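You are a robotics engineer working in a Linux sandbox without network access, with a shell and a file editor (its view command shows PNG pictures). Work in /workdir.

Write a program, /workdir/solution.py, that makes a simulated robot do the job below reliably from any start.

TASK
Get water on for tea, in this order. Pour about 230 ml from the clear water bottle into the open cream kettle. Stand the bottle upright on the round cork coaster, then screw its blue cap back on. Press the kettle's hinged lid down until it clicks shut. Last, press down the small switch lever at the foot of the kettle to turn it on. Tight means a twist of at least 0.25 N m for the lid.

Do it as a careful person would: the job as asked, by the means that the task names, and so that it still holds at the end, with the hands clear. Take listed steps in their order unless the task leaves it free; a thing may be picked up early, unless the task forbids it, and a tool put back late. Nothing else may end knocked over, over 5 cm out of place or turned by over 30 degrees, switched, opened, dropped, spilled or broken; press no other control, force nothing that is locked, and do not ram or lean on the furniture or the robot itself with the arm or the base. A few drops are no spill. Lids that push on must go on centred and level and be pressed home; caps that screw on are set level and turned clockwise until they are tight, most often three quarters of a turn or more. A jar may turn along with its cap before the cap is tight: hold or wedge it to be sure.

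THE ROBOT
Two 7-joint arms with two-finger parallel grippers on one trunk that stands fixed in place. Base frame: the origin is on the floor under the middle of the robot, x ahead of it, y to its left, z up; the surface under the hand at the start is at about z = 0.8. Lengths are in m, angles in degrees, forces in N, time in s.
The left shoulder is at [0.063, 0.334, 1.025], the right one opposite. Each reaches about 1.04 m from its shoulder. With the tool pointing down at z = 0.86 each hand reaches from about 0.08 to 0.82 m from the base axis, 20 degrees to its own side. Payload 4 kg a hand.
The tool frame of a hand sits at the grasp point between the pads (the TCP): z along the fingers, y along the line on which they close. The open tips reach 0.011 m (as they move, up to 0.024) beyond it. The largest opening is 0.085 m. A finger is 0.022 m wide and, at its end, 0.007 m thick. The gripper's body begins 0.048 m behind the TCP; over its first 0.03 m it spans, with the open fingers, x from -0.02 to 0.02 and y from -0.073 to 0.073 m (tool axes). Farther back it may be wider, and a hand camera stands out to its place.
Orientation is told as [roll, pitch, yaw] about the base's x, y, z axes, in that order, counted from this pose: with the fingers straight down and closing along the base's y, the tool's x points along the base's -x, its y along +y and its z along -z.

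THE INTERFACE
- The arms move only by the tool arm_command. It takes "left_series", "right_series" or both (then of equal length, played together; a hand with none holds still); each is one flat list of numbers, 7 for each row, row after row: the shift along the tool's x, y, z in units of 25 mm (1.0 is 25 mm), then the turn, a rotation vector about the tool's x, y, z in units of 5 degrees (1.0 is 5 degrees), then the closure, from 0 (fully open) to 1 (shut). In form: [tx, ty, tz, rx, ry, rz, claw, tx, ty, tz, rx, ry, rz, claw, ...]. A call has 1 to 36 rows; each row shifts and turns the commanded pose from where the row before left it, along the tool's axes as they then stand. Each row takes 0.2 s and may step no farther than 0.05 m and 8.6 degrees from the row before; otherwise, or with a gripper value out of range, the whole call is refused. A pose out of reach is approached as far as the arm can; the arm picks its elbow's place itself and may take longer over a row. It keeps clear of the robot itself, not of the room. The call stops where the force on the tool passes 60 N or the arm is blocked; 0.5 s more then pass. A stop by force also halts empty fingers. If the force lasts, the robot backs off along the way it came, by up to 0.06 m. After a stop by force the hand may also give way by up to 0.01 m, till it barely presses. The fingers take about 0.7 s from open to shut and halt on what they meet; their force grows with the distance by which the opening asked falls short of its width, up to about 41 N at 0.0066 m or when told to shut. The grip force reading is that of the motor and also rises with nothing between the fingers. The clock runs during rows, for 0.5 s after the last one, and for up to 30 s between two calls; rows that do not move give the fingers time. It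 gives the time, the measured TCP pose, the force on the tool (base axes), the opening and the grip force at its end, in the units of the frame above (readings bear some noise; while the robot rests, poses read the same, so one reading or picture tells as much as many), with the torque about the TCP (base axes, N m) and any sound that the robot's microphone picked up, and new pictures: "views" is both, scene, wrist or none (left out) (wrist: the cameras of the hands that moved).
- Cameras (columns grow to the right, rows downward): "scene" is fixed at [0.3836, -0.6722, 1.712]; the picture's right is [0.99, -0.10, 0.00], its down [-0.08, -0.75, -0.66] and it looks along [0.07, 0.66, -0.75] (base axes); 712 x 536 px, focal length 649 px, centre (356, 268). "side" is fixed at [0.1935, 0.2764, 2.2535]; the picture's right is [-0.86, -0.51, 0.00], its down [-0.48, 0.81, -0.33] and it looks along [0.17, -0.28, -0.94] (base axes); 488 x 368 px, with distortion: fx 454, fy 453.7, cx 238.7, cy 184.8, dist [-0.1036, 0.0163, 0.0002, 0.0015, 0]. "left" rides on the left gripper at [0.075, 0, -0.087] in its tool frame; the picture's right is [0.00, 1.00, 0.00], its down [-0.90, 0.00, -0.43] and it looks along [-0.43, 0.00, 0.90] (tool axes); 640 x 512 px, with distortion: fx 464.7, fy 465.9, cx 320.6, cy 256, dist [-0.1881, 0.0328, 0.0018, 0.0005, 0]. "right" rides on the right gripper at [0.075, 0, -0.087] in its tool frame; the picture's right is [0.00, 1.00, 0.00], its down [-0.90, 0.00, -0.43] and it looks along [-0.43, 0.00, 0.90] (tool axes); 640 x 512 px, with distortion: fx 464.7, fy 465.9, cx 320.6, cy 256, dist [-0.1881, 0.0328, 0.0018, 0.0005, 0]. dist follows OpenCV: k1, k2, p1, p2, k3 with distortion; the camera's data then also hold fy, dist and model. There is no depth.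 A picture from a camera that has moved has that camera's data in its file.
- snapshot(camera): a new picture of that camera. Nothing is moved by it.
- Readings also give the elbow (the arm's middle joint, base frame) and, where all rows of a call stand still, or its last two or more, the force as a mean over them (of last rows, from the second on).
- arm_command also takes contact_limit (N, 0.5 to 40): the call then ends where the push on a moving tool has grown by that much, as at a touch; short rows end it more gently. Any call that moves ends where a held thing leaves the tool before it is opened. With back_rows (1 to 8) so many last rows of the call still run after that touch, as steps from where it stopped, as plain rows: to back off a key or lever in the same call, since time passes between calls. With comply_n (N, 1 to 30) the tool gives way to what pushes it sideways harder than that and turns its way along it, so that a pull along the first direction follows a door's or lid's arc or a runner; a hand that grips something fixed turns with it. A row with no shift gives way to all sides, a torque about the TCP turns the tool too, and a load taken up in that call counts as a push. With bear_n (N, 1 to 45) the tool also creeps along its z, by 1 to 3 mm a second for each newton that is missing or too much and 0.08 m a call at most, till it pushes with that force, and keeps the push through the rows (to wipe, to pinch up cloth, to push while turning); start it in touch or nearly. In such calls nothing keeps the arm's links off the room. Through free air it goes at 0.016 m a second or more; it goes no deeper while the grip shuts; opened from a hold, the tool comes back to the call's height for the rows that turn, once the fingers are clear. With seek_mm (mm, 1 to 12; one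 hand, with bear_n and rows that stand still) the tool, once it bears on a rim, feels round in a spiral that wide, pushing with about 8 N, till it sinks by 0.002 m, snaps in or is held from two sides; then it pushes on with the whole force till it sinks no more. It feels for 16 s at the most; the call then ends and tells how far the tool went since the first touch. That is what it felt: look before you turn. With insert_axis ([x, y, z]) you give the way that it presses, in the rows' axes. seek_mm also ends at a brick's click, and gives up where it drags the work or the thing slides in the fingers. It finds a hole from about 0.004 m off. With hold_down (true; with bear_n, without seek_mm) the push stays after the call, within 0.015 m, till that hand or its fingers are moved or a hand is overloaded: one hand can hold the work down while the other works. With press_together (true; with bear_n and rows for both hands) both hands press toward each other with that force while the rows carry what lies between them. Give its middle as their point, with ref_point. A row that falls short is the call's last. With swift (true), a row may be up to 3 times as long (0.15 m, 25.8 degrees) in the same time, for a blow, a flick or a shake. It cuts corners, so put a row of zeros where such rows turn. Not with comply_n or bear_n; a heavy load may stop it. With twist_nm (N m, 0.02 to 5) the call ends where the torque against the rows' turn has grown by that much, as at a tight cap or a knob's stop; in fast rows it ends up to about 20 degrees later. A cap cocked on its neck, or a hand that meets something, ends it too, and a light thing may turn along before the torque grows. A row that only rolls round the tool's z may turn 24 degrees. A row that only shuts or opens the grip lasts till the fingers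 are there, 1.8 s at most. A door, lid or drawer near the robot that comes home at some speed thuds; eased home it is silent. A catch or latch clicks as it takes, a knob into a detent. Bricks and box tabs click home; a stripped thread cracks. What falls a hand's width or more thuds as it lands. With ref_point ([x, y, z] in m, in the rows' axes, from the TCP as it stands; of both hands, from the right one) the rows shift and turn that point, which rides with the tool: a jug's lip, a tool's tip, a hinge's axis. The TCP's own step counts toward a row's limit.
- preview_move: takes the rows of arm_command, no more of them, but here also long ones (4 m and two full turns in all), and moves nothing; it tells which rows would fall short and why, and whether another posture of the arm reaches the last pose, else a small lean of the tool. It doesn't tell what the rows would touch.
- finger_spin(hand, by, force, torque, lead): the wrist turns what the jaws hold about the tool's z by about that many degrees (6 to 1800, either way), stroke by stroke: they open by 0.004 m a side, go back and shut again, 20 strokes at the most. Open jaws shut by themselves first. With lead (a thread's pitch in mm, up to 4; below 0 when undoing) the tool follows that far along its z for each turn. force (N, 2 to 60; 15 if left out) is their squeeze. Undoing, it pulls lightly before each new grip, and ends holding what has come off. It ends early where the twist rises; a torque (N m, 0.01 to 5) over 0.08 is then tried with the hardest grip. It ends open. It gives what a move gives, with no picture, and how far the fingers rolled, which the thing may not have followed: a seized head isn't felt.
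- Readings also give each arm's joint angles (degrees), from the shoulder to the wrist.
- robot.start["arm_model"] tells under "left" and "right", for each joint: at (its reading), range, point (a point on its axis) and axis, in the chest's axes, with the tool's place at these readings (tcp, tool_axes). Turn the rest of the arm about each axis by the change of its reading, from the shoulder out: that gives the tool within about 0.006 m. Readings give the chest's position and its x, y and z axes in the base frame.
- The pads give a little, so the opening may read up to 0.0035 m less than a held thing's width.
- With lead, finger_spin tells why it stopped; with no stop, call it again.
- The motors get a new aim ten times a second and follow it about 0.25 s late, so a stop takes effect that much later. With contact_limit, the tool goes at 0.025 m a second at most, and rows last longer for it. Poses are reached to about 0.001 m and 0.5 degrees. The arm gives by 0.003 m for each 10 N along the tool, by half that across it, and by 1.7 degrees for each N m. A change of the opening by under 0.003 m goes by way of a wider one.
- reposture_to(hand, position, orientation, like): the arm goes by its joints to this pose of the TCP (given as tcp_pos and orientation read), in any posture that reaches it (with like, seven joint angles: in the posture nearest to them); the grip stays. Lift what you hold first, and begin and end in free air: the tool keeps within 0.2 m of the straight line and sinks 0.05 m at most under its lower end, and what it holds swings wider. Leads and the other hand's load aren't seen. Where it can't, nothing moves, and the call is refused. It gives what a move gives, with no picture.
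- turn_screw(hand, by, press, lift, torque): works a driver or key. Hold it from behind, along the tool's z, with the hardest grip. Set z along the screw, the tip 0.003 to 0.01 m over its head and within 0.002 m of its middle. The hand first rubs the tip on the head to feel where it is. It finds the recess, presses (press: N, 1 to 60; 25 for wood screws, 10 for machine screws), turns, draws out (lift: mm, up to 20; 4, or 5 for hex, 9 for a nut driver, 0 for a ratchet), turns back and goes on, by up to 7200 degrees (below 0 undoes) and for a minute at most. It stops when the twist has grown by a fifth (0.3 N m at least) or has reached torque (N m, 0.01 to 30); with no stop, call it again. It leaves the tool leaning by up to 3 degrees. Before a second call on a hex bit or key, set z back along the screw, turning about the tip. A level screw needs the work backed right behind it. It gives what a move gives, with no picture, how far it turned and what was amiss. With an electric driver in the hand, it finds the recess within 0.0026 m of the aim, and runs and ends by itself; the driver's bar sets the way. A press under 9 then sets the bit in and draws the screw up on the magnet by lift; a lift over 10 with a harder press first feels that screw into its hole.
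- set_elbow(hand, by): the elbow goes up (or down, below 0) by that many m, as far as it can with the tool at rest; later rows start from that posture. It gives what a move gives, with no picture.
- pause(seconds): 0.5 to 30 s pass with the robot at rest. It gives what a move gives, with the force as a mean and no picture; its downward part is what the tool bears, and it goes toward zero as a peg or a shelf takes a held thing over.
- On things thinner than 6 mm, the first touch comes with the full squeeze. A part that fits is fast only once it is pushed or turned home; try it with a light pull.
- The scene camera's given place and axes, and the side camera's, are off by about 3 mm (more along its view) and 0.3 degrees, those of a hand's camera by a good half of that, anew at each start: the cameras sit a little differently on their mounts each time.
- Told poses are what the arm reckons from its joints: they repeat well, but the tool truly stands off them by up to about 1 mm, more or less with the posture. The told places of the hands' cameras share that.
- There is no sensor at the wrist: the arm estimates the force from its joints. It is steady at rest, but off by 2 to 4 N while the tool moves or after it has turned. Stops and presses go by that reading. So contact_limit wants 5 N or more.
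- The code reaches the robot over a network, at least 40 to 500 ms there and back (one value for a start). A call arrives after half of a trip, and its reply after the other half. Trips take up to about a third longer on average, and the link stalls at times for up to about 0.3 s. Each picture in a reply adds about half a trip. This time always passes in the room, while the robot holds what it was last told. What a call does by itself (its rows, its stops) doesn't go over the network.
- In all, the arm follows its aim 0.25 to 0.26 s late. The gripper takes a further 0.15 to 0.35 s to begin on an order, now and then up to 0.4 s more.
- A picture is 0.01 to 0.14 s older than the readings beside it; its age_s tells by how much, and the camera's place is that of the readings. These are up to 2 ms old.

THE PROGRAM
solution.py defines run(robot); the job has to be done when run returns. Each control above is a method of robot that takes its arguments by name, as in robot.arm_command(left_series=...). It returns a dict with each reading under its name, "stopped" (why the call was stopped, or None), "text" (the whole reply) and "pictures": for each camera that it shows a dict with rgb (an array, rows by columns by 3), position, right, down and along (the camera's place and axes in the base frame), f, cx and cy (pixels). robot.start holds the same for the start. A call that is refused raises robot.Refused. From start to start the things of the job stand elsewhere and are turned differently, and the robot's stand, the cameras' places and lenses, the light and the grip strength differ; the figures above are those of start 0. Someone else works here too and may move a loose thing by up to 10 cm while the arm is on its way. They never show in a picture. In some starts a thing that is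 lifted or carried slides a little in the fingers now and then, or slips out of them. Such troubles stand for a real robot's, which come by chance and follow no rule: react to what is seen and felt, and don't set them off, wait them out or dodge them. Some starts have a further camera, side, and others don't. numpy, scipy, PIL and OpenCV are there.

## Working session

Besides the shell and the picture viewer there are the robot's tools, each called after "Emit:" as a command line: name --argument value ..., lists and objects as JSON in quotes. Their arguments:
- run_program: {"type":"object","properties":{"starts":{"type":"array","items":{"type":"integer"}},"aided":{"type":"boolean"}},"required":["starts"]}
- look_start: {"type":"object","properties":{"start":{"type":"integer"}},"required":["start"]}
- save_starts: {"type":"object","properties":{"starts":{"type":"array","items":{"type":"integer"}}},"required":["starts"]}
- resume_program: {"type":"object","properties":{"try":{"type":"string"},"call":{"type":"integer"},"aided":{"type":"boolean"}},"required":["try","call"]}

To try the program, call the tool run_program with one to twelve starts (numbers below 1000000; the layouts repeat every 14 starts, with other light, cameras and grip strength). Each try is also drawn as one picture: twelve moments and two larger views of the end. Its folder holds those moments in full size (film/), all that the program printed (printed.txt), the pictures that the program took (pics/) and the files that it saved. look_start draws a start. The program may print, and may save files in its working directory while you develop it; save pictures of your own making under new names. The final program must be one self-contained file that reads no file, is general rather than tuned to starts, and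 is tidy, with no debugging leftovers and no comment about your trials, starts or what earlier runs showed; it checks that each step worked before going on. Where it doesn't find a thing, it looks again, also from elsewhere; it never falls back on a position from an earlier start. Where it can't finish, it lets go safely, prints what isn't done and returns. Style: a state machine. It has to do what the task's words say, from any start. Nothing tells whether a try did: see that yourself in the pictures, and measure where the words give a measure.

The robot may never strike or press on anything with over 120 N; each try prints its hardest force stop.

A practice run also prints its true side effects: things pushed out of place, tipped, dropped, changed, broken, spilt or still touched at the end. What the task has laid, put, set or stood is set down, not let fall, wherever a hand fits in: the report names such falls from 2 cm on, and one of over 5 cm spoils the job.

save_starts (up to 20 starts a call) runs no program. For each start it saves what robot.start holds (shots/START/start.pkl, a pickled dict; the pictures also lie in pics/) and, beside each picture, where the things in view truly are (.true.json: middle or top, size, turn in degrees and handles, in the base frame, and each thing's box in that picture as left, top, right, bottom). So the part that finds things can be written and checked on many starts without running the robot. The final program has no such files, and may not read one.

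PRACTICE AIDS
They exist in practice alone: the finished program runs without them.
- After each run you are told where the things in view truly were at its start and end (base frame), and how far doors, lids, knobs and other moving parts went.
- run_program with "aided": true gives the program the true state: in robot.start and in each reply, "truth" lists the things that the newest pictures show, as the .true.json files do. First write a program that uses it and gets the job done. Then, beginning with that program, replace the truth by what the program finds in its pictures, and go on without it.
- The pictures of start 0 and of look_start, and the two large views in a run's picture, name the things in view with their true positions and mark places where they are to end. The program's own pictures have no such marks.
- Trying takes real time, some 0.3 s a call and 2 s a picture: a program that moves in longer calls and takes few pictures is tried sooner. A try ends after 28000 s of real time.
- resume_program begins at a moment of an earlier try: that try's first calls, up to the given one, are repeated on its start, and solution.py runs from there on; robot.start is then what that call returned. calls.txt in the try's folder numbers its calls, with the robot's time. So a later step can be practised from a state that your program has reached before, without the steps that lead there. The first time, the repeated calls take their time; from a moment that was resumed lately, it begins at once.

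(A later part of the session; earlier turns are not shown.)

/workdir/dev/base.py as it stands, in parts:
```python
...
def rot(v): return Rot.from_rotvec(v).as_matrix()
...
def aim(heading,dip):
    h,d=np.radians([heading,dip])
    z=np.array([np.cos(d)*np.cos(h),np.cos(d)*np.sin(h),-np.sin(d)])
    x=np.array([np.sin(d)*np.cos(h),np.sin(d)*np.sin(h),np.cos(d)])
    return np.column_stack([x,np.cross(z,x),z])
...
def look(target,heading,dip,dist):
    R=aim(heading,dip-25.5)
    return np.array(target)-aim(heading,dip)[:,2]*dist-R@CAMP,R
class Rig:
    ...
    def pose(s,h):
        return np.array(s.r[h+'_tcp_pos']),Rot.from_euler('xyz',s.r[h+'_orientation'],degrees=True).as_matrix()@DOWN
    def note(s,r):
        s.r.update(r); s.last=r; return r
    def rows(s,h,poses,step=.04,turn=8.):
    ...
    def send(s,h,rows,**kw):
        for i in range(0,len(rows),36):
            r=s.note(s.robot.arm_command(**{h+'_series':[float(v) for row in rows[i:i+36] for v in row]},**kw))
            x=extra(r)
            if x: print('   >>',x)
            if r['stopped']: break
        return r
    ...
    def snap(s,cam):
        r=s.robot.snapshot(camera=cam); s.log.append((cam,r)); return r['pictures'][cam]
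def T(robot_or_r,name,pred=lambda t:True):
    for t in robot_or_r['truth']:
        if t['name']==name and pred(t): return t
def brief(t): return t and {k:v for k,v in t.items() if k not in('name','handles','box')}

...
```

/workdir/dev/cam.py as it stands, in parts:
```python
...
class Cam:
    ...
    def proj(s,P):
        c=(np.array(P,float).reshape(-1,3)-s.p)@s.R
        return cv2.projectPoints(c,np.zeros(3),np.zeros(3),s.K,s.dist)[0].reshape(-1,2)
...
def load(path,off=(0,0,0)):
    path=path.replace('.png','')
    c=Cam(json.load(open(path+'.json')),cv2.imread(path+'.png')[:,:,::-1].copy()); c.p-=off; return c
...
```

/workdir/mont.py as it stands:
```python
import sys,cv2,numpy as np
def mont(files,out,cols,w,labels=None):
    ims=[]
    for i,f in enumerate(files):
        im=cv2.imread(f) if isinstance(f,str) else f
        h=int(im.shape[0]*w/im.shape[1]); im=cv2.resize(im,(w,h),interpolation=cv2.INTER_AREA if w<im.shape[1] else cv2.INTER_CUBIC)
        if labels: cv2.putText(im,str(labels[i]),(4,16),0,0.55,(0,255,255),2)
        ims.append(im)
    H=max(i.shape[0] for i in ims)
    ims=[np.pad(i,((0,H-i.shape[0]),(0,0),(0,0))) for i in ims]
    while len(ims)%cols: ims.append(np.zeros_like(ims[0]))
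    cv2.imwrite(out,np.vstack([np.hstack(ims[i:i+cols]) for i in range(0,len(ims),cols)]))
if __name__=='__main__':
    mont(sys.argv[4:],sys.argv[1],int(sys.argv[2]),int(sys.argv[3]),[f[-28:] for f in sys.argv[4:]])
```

View /workdir/v/a.png

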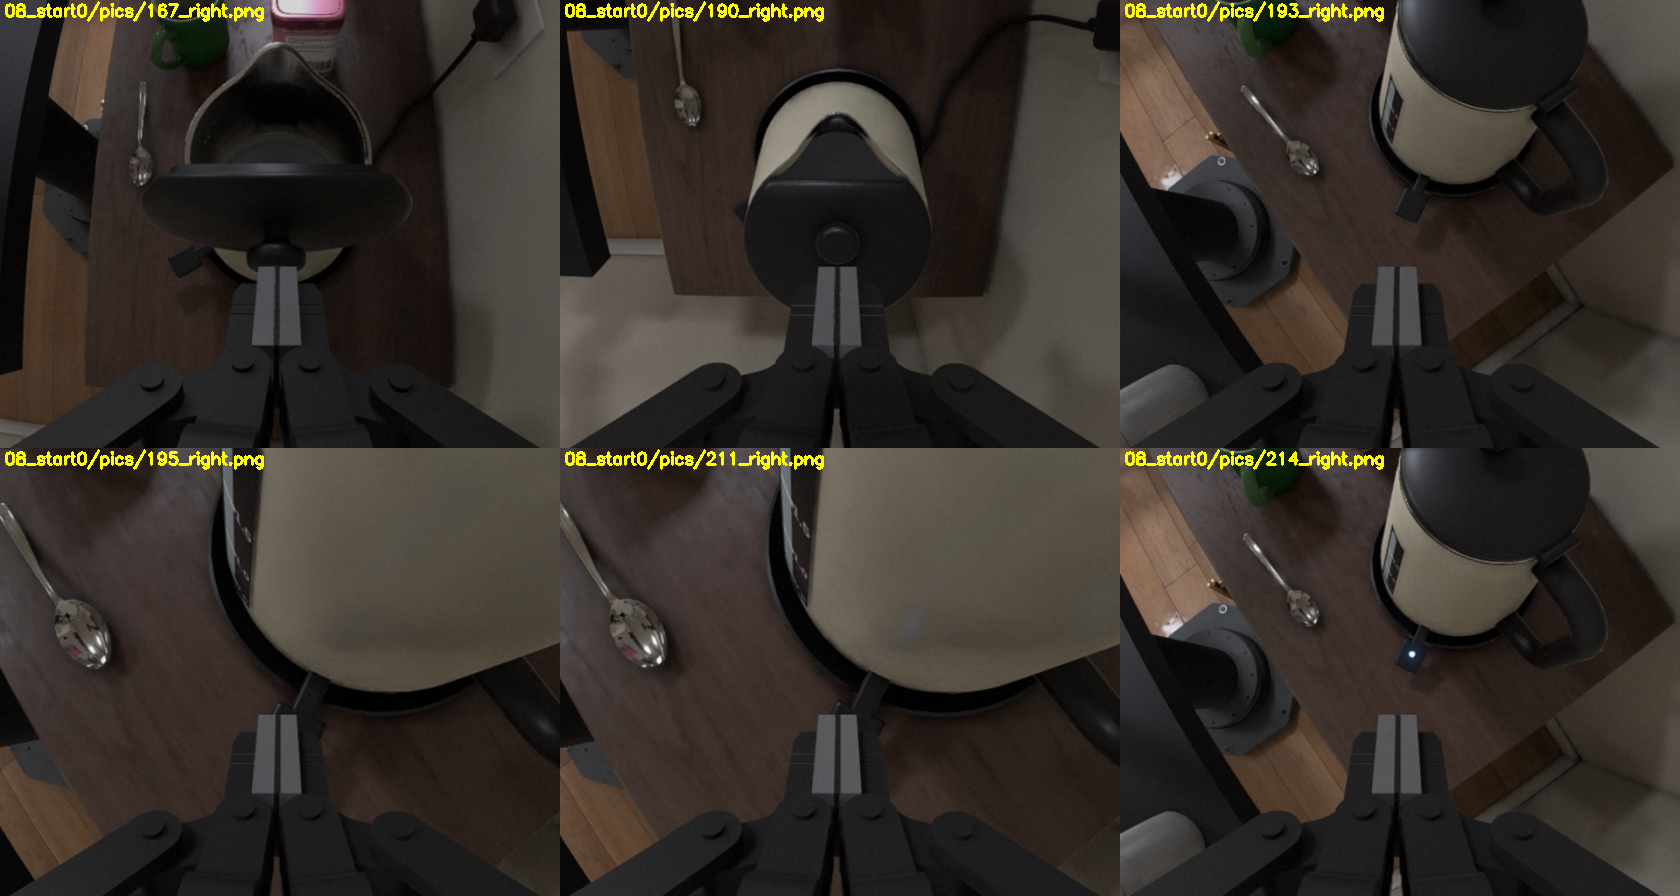

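```bash
cd /workdir; cat > dev/e7.py <<'E'
def run(robot):
    g=Rig(robot); g.claw['right']=1
    g.r.update(robot.pause(seconds=.5))
    k=np.array([.55,-.25,1.012]); psi=-25; spin=-15
    ax=aim(psi,0)[:,2]; fw=aim(psi-90,0)[:,2]
    def P(t):
        Tt=rot(np.radians(t)*ax); z=np.interp(t,[0,45,70,88],[1.21,1.17,1.125,1.105]); back=np.interp(t,[0,45,65],[.17,.06,.018])
        m=np.array([*(k-fw*back)[:2],z])
        return m-Tt@[0,0,.078],Tt@aim(psi+spin,30)
    def go(h,*a,**kw):
        r=g.send(h,g.rows(h,a,kw.get('step',.04),kw.get('turn',8)));return r
    home=(np.array([.58,-.06,1.13]),aim(10,30))
    def measure(tag):
        go('right',home,step=.02,turn=4); robot.pause(seconds=2); g.snap('right')
        F=[]
        for i in range(24):
            u=1 if i%2 else -1
            r=g.send('right',[[u*.5,0,0,0,0,0,1],[-u*.5,0,0,0,0,0,1]]+[[0,0,0,0,0,0,1]]*5)
            F.append(r['right_contact_force']+r['right_wrist_torque'])
        F=np.array(F); print(tag,'F',F.mean(0).round(2),'sd',F[::2].std(0).round(2),F[1::2].std(0).round(2),g.r['right_joint angles'])
        for dip,z in ((25,1.09),(5,1.065)):
            go('left',look([.58,-.06,z],-80,dip,.24)); g.snap('left')
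        print(brief(T(robot.snapshot(camera='scene'),'water bottle')))
        go('left',([.45,.3,1.25],aim(-80,30)))
    go('left',([.45,.3,1.25],aim(-80,30)))
    measure('full')
    for t in (84,86,87.5,89,91):
        go('right',P(0),P(20),P(45),step=.02,turn=4); go('right',P(55),P(65),step=.02,turn=3)
        go('right',P(70),P(80),P(t),step=.02,turn=.6)
        r=g.note(robot.pause(seconds=8)); g.snap('right'); r=robot.pause(seconds=8); g.snap('right')
        p,R=g.pose('right'); print(t,'tilt',np.degrees(np.arccos((R@aim(0,30).T)[2,2])).round(2),T(robot.snapshot(camera='scene'),'water bottle')['foot_top_z'])
        go('right',P(65),P(45),P(20),P(0),step=.02,turn=4)
        measure(t)
E
cat dev/base.py dev/e7.py > solution.py
```

```text
(no output)
```

Emit:
resume_program --try "003_start0" --call 22 --aided true

```text
start 0: the program ran to its end; ended at 663 s after 248 calls; force stops 0; side effects: water is still touched; picture: runs/009_start0/film.png
truly, at the start (base frame, m): water bottle middle [0.716, -0.034, 0.906], turned 76.0 degrees; kettle middle [0.55, -0.284, 0.914], turned -90.0 degrees; coaster top [0.428, 0.259, 0.806], turned 88.0 degrees; kettle lid middle [0.55, -0.305, 1.072], turned to 82.0 degrees (shut 0.0, open 82.0); kettle switch middle [0.453, -0.308, 0.838], turned to 0.0 degrees (shut 0.0, open 14.0); lid middle [0.58, -0.04, 0.907], turned -90.0 degrees; mug middle [0.44, -0.04, 0.847], turned -120.0 degrees; tumbler middle [0.43, 0.1, 0.846], turned -90.0 degrees; teaspoon middle [0.385, -0.15, 0.807], turned -85.0 degrees; tea tin middle [0.58, -0.04, 0.856], turned -90.0 degrees; spray bottle middle [0.62, 0.23, 0.935], turned -90.0 degrees
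truly, at the end (base frame, m): water bottle middle [0.583, -0.059, 1.099], turned 84.0 degrees; kettle middle [0.55, -0.284, 0.914], turned -90.0 degrees; coaster top [0.428, 0.259, 0.806], turned 88.0 degrees; kettle lid middle [0.55, -0.305, 1.072], turned to 81.8 degrees (shut 0.0, open 82.0); kettle switch middle [0.453, -0.308, 0.838], turned to 0.0 degrees (shut 0.0, open 14.0); lid middle [0.58, -0.04, 0.907], turned -90.0 degrees; kettle base plug middle [0.745, -0.11, 0.98], turned -90.0 degrees; tea tin middle [0.58, -0.04, 0.856], turned -90.0 degrees; mug middle [0.44, -0.04, 0.847], turned -120.0 degrees; kettle base cord middle [0.702, -0.145, 0.838]; bookend middle [0.62, 0.278, 1.56], turned -90.0 degrees; hymnal middle [0.613, 0.338, 1.57], turned -90.0 degrees; tumbler middle [0.43, 0.1, 0.846], turned -90.0 degrees; spray bottle middle [0.62, 0.23, 0.935], turned -90.0 degrees; kettle base middle [0.55, -0.252, 0.811], turned -90.0 degrees; daily readings book middle [0.618, 0.363, 1.582], turned -90.0 degrees
truly, parts that move: kettle lid turns from 0 (shut) to 82 (open) degrees: 82 at the start, 81.8 to 82 on the way, 81.8 at the end; kettle switch turns from 0 (shut) to 14 (open) degrees: 0 at the start, 0 to 0 on the way, 0 at the end
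full F [ 1.92  3.5  -2.92 -0.43  0.52 -0.75] sd [0.59 0.7  0.82 0.07 0.1  0.07] [0.69 0.51 0.67 0.08 0.12 0.1 ] [100.6, 19.1, 77.2, 112.4, 21.7, 6.3, -44.7]
{'centre': [0.581, -0.06, 1.1], 'size': [0.064, 0.064, 0.213], 'yaw': 76.0, 'tilt': 0, 'foot_top_z': [0.993, 1.206]}
84 tilt 84.04 [1.042, 1.154]
84 F [ 1.89  3.35 -1.93 -0.43  0.48 -0.74] sd [0.51 0.49 0.6  0.08 0.11 0.09] [0.47 0.48 0.6  0.06 0.09 0.07] [100.7, 18.9, 76.9, 111.9, 21.3, 7.4, -44.1]
{'centre': [0.58, -0.06, 1.1], 'size': [0.064, 0.064, 0.213], 'yaw': 78.0, 'tilt': 0, 'foot_top_z': [0.994, 1.207]}
86 tilt 85.88 [1.047, 1.152]
86 F [ 2.15  3.5  -1.03 -0.44  0.58 -0.74] sd [0.61 0.87 0.7  0.11 0.07 0.1 ] [0.76 0.65 0.46 0.08 0.09 0.09] [99.9, 18.7, 76.2, 111.6, 20.4, 7.5, -42.9]
{'centre': [0.581, -0.06, 1.1], 'size': [0.064, 0.064, 0.213], 'yaw': 81.0, 'tilt': 0, 'foot_top_z': [0.993, 1.207]}
87.5 tilt 87.35 [1.051, 1.15]
87.5 F [ 2.19  3.15 -0.59 -0.4   0.59 -0.72] sd [0.53 0.57 0.61 0.08 0.08 0.11] [0.58 0.55 0.56 0.06 0.11 0.08] [100.5, 19.0, 77.1, 112.1, 20.1, 6.5, -42.8]
{'centre': [0.581, -0.06, 1.101], 'size': [0.064, 0.064, 0.213], 'yaw': 81.0, 'tilt': 1, 'foot_top_z': [0.993, 1.208]}
89 tilt 88.88 [1.056, 1.15]
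89 F [ 1.98  3.24 -0.3  -0.43  0.56 -0.74] sd [0.57 0.53 0.48 0.08 0.09 0.11] [0.63 0.72 0.99 0.1  0.15 0.09] [100.2, 18.9, 76.6, 111.8, 20.3, 7.2, -42.6]
{'centre': [0.582, -0.06, 1.1], 'size': [0.064, 0.064, 0.213], 'yaw': 85.0, 'tilt': 0, 'foot_top_z': [0.993, 1.207]}
91 tilt 90.79 [1.061, 1.152]
91 F [ 2.52  3.33  0.17 -0.44  0.6  -0.73] sd [0.76 0.77 0.91 0.09 0.13 0.09] [0.48 0.99 0.87 0.08 0.12 0.11] [100.7, 19.8, 77.5, 111.9, 17.6, 6.7, -41.2]
{'centre': [0.583, -0.059, 1.099], 'size': [0.064, 0.064, 0.213], 'yaw': 84.0, 'tilt': 0, 'foot_top_z': [0.992, 1.206]}
```

```bash
cd /workdir; ls runs/009_start0/pics/*.png | xargs -n1 basename | tr '\n' ' '; python3 -c "
import cv2,glob
from mont import mont
import numpy as np
def st(im): 
    im=im.astype(float); lo,hi=np.percentile(im,(3,99.5)); return np.clip((im-lo)/(hi-lo)*255,0,255).astype('uint8')
L=sorted(glob.glob('runs/009_start0/pics/*_left.png'))[-12:]; R=sorted(glob.glob('runs/009_start0/pics/*_right.png'))[-16:]
mont([st(cv2.imread(f)[150:420,240:400]) for f in L[::2]+L[1::2]],'v/a.png',6,320,[f[-12:] for f in L[::2]+L[1::2]])
mont([st(cv2.imread(f)[300:512,170:450]) for f in R[::3]],'v/b.png',3,560,[f[-13:] for f in R[::3]])
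"
```

```text
029_scene.png 035_right.png 070_left.png 072_left.png 073_scene.png 082_right.png 085_right.png 086_scene.png 091_right.png 122_left.png 124_left.png 125_scene.png 132_right.png 135_right.png 136_scene.png 140_right.png 170_left.png 172_left.png 173_scene.png 181_right.png 184_right.png 185_scene.png 189_right.png 218_left.png 220_left.png 221_scene.png 229_right.png 231_right.png 232_scene.png 236_right.png 264_left.png 266_left.png 267_scene.png 275_right.png 277_right.png 278_scene.png 282_right.png 310_left.png 312_left.png 313_scene.png 
```

View /workdir/v/a.png

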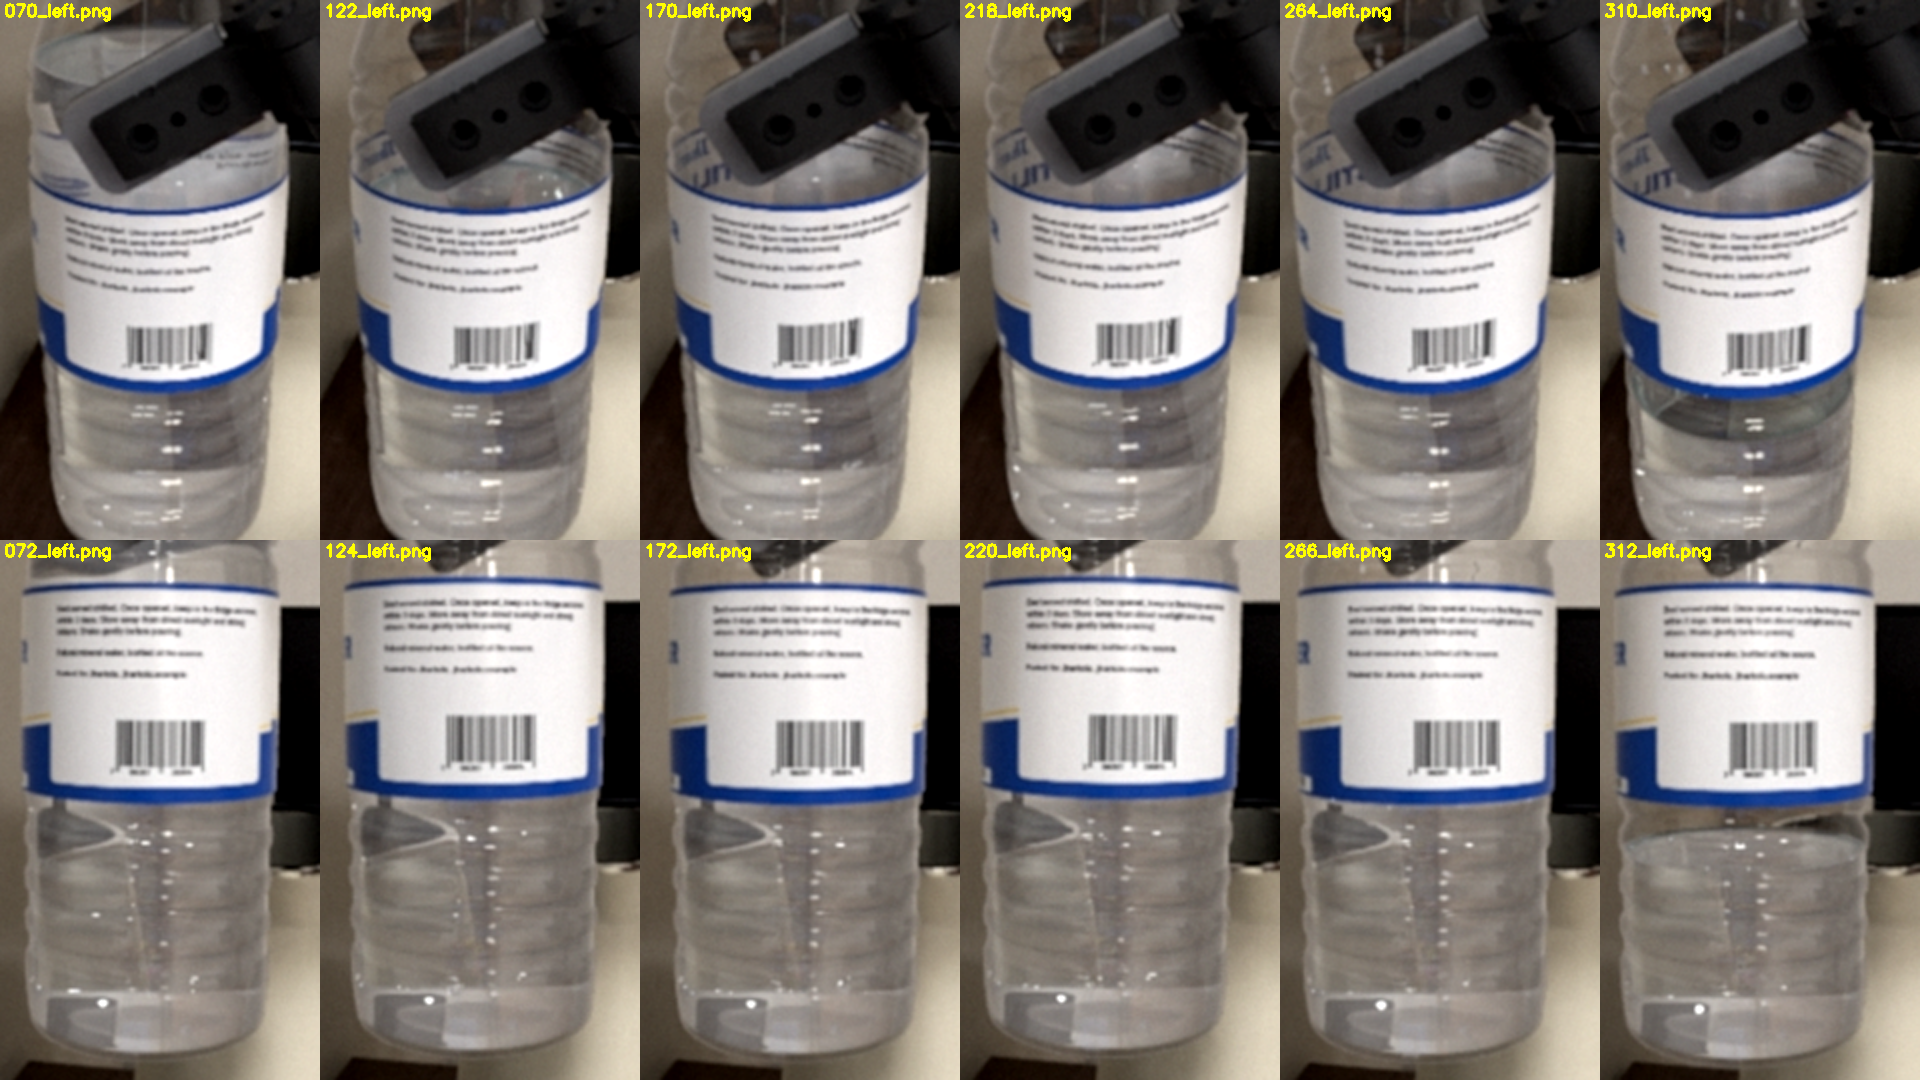

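View /workdir/v/b.png

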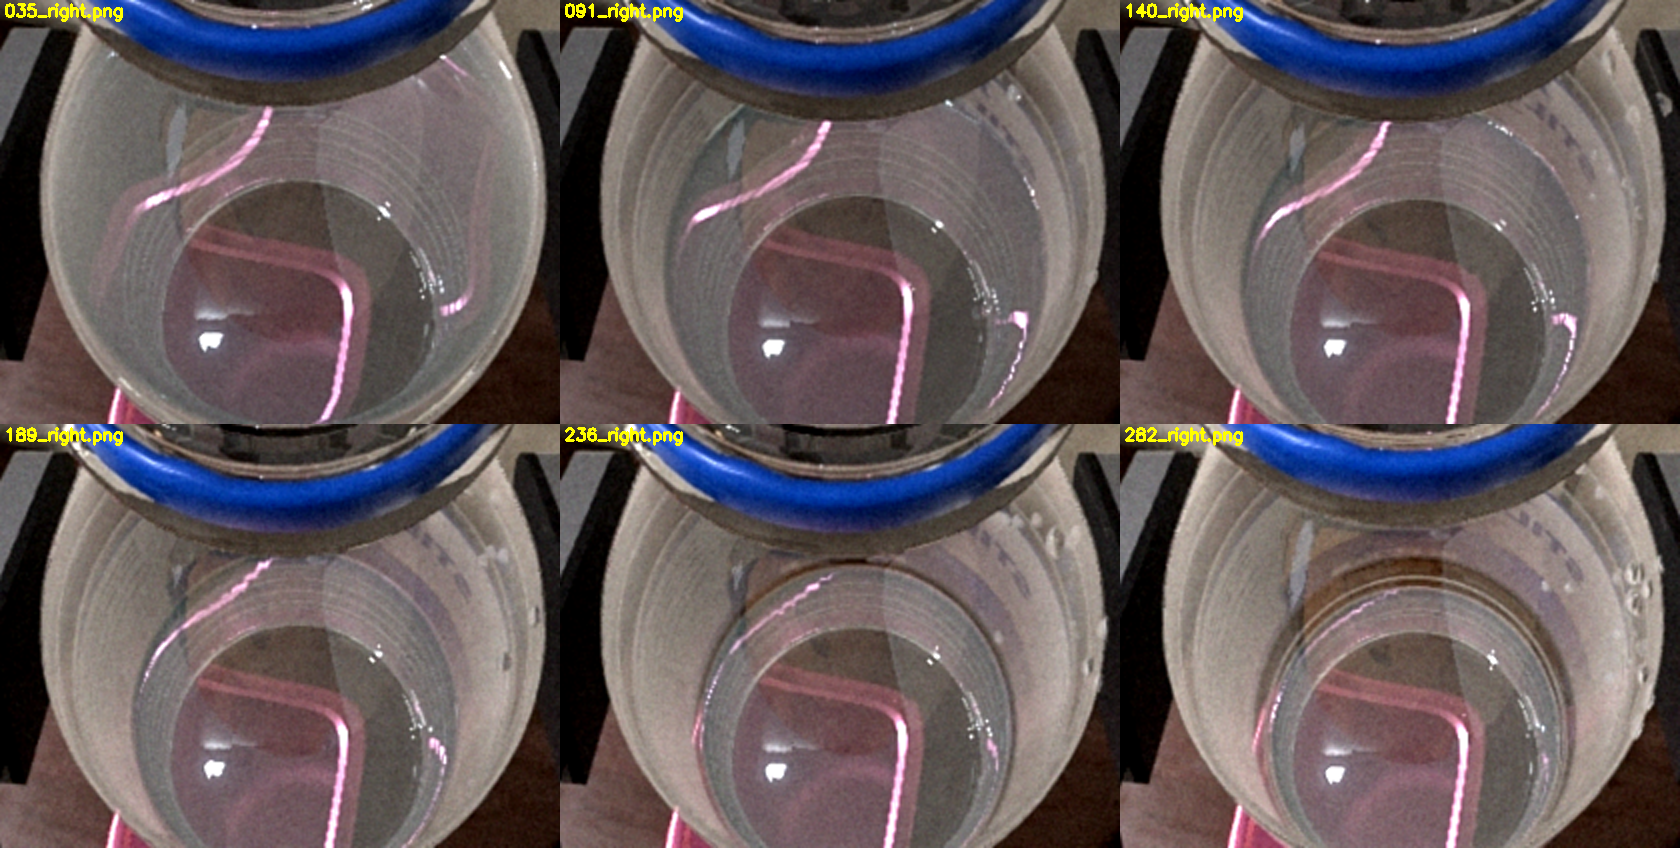

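```bash
cd /workdir/dev; cat > t2.py <<'E'
from cam import *
import glob,sys
from scipy.optimize import minimize
from scipy.ndimage import map_coordinates
np.set_printoptions(suppress=True,precision=4,linewidth=200)
def samp(im,uv): return map_coordinates(im,[uv[:,1],uv[:,0]],order=1,mode='nearest')
def circ(c,r,a): return c+r*np.c_[np.cos(a),np.sin(a),0*a]
def ring(cam,g):
    f=cv2.GaussianBlur(cam.rgb.astype('f4'),(0,0),1)+8; blue=np.clip(np.log(f[...,2]/f[...,0]),0,.7)
    v=cam.p-g; a=np.arctan2(v[1],v[0])+np.radians(np.linspace(-85,85,60))
    def cost(x,w): 
        c=g+x*.001
        return -(samp(blue,cam.proj(circ(c,.0156-w,a)))-samp(blue,cam.proj(circ(c,.0156+w,a)))).mean()
    x=np.zeros(3)
    for w in (.0015,.0007,.0003): x=minimize(cost,x,args=(w,),method='Nelder-Mead',options=dict(initial_simplex=x+np.vstack([np.zeros(3),np.eye(3)*w*1500]),xatol=.01,fatol=1e-4)).x
    return g+x*.001,-cost(x,.0003)
for fn in sorted(glob.glob('../runs/009_start0/pics/*_right.png'))[::3]:
    cam=load(fn); c,s=ring(cam,np.array([.581,-.06,.9935+.199]))
    f=cv2.GaussianBlur(cam.rgb.astype('f4'),(0,0),1)+5; cy=np.log(f[...,1]/f[...,0])
    v=cam.p-c; a0=np.arctan2(v[1],v[0]); a=a0+np.radians(np.r_[np.linspace(55,150,70),-np.linspace(55,150,70)])
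    best=[]
    u=v*[1,1,0]/np.hypot(*v[:2]); w=np.cross([0,0,1],u)
    for h in np.arange(.04,.15,.0005):
        r=np.interp(h,[.133,.14,.15],[.031,.0298,.027]); m=[]
        for du in np.arange(-3,3.1,.5)*.001:
          for dw in np.arange(-1.5,1.6,.5)*.001:
            cc=c+[0,0,h-.199]+du*u+dw*w
            d=samp(cy,cam.proj(circ(cc,r-.0008,a)))-samp(cy,cam.proj(circ(cc,r+.0008,a)))
            m.append((np.clip(d,-.08,.08).mean(),h,du,dw))
        best.append(max(m))
    b=np.array(best); i=b[:,0].argmax(); far=abs(b[:,1]-b[i,1])>.008
    print(fn[-13:],c,round(s,2),'level',b[i],'second',b[far][b[far,0].argmax()][:2])
E
python3 t2.py
cat > t3.py <<'E'
import numpy as np
def vol(tilt,R=.031,lip=.011,head=0,z0=.0015):
    z=np.arange(z0,.213,.0002); r=np.interp(z,[0,.008,.133,.14,.192,.213],[R-.006,R,R,R-.0012,lip+.0005,lip])
    t=np.radians(tilt); x=np.clip((lip-(head+(.213-z)*np.cos(t))/np.sin(t))/r,-1,1)
    return (r*r*(np.arccos(x)-x*np.sqrt(1-x*x))).sum()*.0002*1e6, z, np.cumsum(np.pi*r*r)*.0002*1e6
for head in (0,.001,.002):
    print(head,[(t,round(vol(t,head=head)[0]),round(float(np.interp(vol(t,head=head)[0],vol(t)[2],vol(t)[1])),4)) for t in (74,76,78,84.04,85.88,87.35,88.88,90.79)])
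print(np.interp([.14,.213],vol(80)[1],vol(80)[2]))
E
python3 t3.py
```

```text
035_right.png [ 0.5889 -0.0708  1.1964] 0.01 level [ 0.0266  0.061  -0.0025  0.0015] second [0.0162 0.0525]
091_right.png [ 0.6074 -0.0799  1.1829] 0.05 level [ 0.0189  0.0795  0.0005 -0.0005] second [0.0172 0.1005]
140_right.png [ 0.5797 -0.059   1.1918] 0.43 level [ 0.0409  0.079  -0.0025  0.    ] second [0.0237 0.133 ]
189_right.png [ 0.5856 -0.0645  1.2009] 0.01 level [0.0183 0.0995 0.0025 0.0005] second [0.0149 0.1185]
236_right.png [ 0.6045 -0.0792  1.1876] 0.05 level [0.0181 0.0775 0.001  0.    ] second [0.0151 0.0695]
282_right.png [ 0.5805 -0.0593  1.1895] 0.42 level [ 0.053   0.0425 -0.0025 -0.0005] second [0.0397 0.0505]
0 [(74, 433, 0.147), (76, 414, 0.1396), (78, 388, 0.1308), (84.04, 265, 0.0901), (85.88, 223, 0.0761), (87.35, 189, 0.0649), (88.88, 155, 0.0535), (90.79, 113, 0.0398)]
0.001 [(74, 439, 0.1496), (76, 421, 0.1421), (78, 396, 0.1335), (84.04, 276, 0.0937), (85.88, 234, 0.0797), (87.35, 200, 0.0684), (88.88, 165, 0.0569), (90.79, 123, 0.0431)]
0.002 [(74, 444, 0.1522), (76, 427, 0.1447), (78, 404, 0.1362), (84.04, 287, 0.0972), (85.88, 244, 0.0833), (87.35, 210, 0.072), (88.88, 175, 0.0604), (90.79, 133, 0.0464)]
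[414.90158663 497.19495938]
```

```bash
cd /workdir; ls; ls dev runs; cat dev/base.py; cat dev/cam.py; cat summ.py
```

```text
dev
mont.py
pics
runs
shots
solution.py
start0
summ.py
v
dev:
base.py
cam.py
e1.py
e2.py
e3.py
e4.py
e5.py
e6.py
e7.py
kin.py
t1.py
t2.py
t3.py

runs:
002_start0
003_start0
004_start0
005_start0
006_start0
007_start0
008_start0
009_start0
import math, pickle
import numpy as np, cv2
from scipy.spatial.transform import Rotation as Rot
DOWN=np.diag([-1.,1.,-1.])
def rot(v): return Rot.from_rotvec(v).as_matrix()
def rvec(R): return Rot.from_matrix(R).as_rotvec()
def aim(heading,dip):
    h,d=np.radians([heading,dip])
    z=np.array([np.cos(d)*np.cos(h),np.cos(d)*np.sin(h),-np.sin(d)])
    x=np.array([np.sin(d)*np.cos(h),np.sin(d)*np.sin(h),np.cos(d)])
    return np.column_stack([x,np.cross(z,x),z])
CAMP=np.array([.075,0,-.087])
def look(target,heading,dip,dist):
    R=aim(heading,dip-25.5)
    return np.array(target)-aim(heading,dip)[:,2]*dist-R@CAMP,R
class Rig:
    def __init__(s,robot):
        s.robot=robot; s.r=dict(robot.start); s.claw={'left':0.,'right':0.}; s.log=[]
    def pose(s,h):
        return np.array(s.r[h+'_tcp_pos']),Rot.from_euler('xyz',s.r[h+'_orientation'],degrees=True).as_matrix()@DOWN
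    def note(s,r):
        s.r.update(r); s.last=r; return r
    def rows(s,h,poses,step=.04,turn=8.):
        p,R=s.pose(h); out=[]
        for q,Q in poses:
            q=np.array(q,float); w=rvec(R.T@Q)
            n=max(1,math.ceil(max(np.linalg.norm(q-p)/step,np.degrees(np.linalg.norm(w))/turn)))
            d=(q-p)/n
            for i in range(n):
                out.append([*(R.T@d/.025),*(np.degrees(w/n)/5),s.claw[h]]); R=R@rot(w/n)
            p=q
        return out
    def send(s,h,rows,**kw):
        for i in range(0,len(rows),36):
            r=s.note(s.robot.arm_command(**{h+'_series':[float(v) for row in rows[i:i+36] for v in row]},**kw))
            x=extra(r)
            if x: print('   >>',x)
            if r['stopped']: break
        return r
    def go(s,h,*poses,step=.04,turn=8.,**kw):
        r=s.send(h,s.rows(h,poses,step,turn),**kw)
        p,R=s.pose(h)
        print(h,'t',r['clock'],'p',p,'err mm',np.round((p-poses[-1][0])*1000,1),'deg',round(np.degrees(np.linalg.norm(rvec(R.T@poses[-1][1]))),1),'q',s.r[h+'_joint angles'],'F',s.r[h+'_contact_force'])
        return r
    def grip(s,h,c):
        s.claw[h]=c; r=s.send(h,[[0]*6+[c]]); print('grip',r[h+'_gripper_width'],r[h+'_grip_force']); return r
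    def snap(s,cam):
        r=s.robot.snapshot(camera=cam); s.log.append((cam,r)); return r['pictures'][cam]
def T(robot_or_r,name,pred=lambda t:True):
    for t in robot_or_r['truth']:
        if t['name']==name and pred(t): return t
def brief(t): return t and {k:v for k,v in t.items() if k not in('name','handles','box')}

def extra(r): return [l for l in r['text'].split('\n') if not l.startswith(('left_','right_','chest','clock')) and 'joints allow' not in l]
import json, numpy as np, cv2
class Cam:
    def __init__(s,d,rgb=None):
        s.p=np.array(d['position'],float); R=np.column_stack([d['right'],d['down'],d['along']]).astype(float)
        u,_,v=np.linalg.svd(R); s.R=u@v
        s.K=np.array([[d['f'],0,d['cx']],[0,d.get('fy',d['f']),d['cy']],[0,0,1.]]); s.dist=np.array(d.get('dist',[0]*5),float)
        s.rgb=d.get('rgb') if rgb is None else rgb
    def ray(s,uv):
        n=cv2.undistortPointsIter(np.array(uv,float).reshape(-1,1,2),s.K,s.dist,None,None,(3,30,1e-9)).reshape(-1,2)
        d=np.c_[n,np.ones(len(n))]@s.R.T
        return d/np.linalg.norm(d,axis=1)[:,None]
    def proj(s,P):
        c=(np.array(P,float).reshape(-1,3)-s.p)@s.R
        return cv2.projectPoints(c,np.zeros(3),np.zeros(3),s.K,s.dist)[0].reshape(-1,2)
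    def plane(s,uv,val,ax=2):
        d=s.ray(uv); return s.p+d*((val-s.p[ax])/d[:,ax])[:,None]
def load(path,off=(0,0,0)):
    path=path.replace('.png','')
    c=Cam(json.load(open(path+'.json')),cv2.imread(path+'.png')[:,:,::-1].copy()); c.p-=off; return c
def tri(*obs):
    A=np.zeros((3,3)); b=np.zeros(3)
    for c,uv in obs:
        d=c.ray(uv)[0]; M=np.eye(3)-np.outer(d,d); A+=M; b+=M@c.p
    P=np.linalg.solve(A,b); return P.round(4),[np.round(c.proj(P)[0]-uv,1) for c,uv in obs]
import json,glob,pickle,sys
for s in map(int,sys.argv[1:]):
    th={}
    for f in glob.glob(f'shots/{s}/pics/*.true.json'):
        for t in json.load(open(f))['things']: th[t['name']]=t
    st=pickle.load(open(f'shots/{s}/start.pkl','rb'))
    print('==',s,list(st['pictures']),'L',st['left_tcp_pos'],'R',st['right_tcp_pos'],'chest',st['chest position'],'cam',st['pictures']['scene']['position'])
    for n,t in th.items():
        print('  ',n,t.get('centre',t.get('top')),t.get('size',''),t.get('yaw',''),t.get('foot_top_z',''),*(['piv',t['pivot'],t['axis'],t['now'],t['handles']] if 'pivot' in t else []))
```

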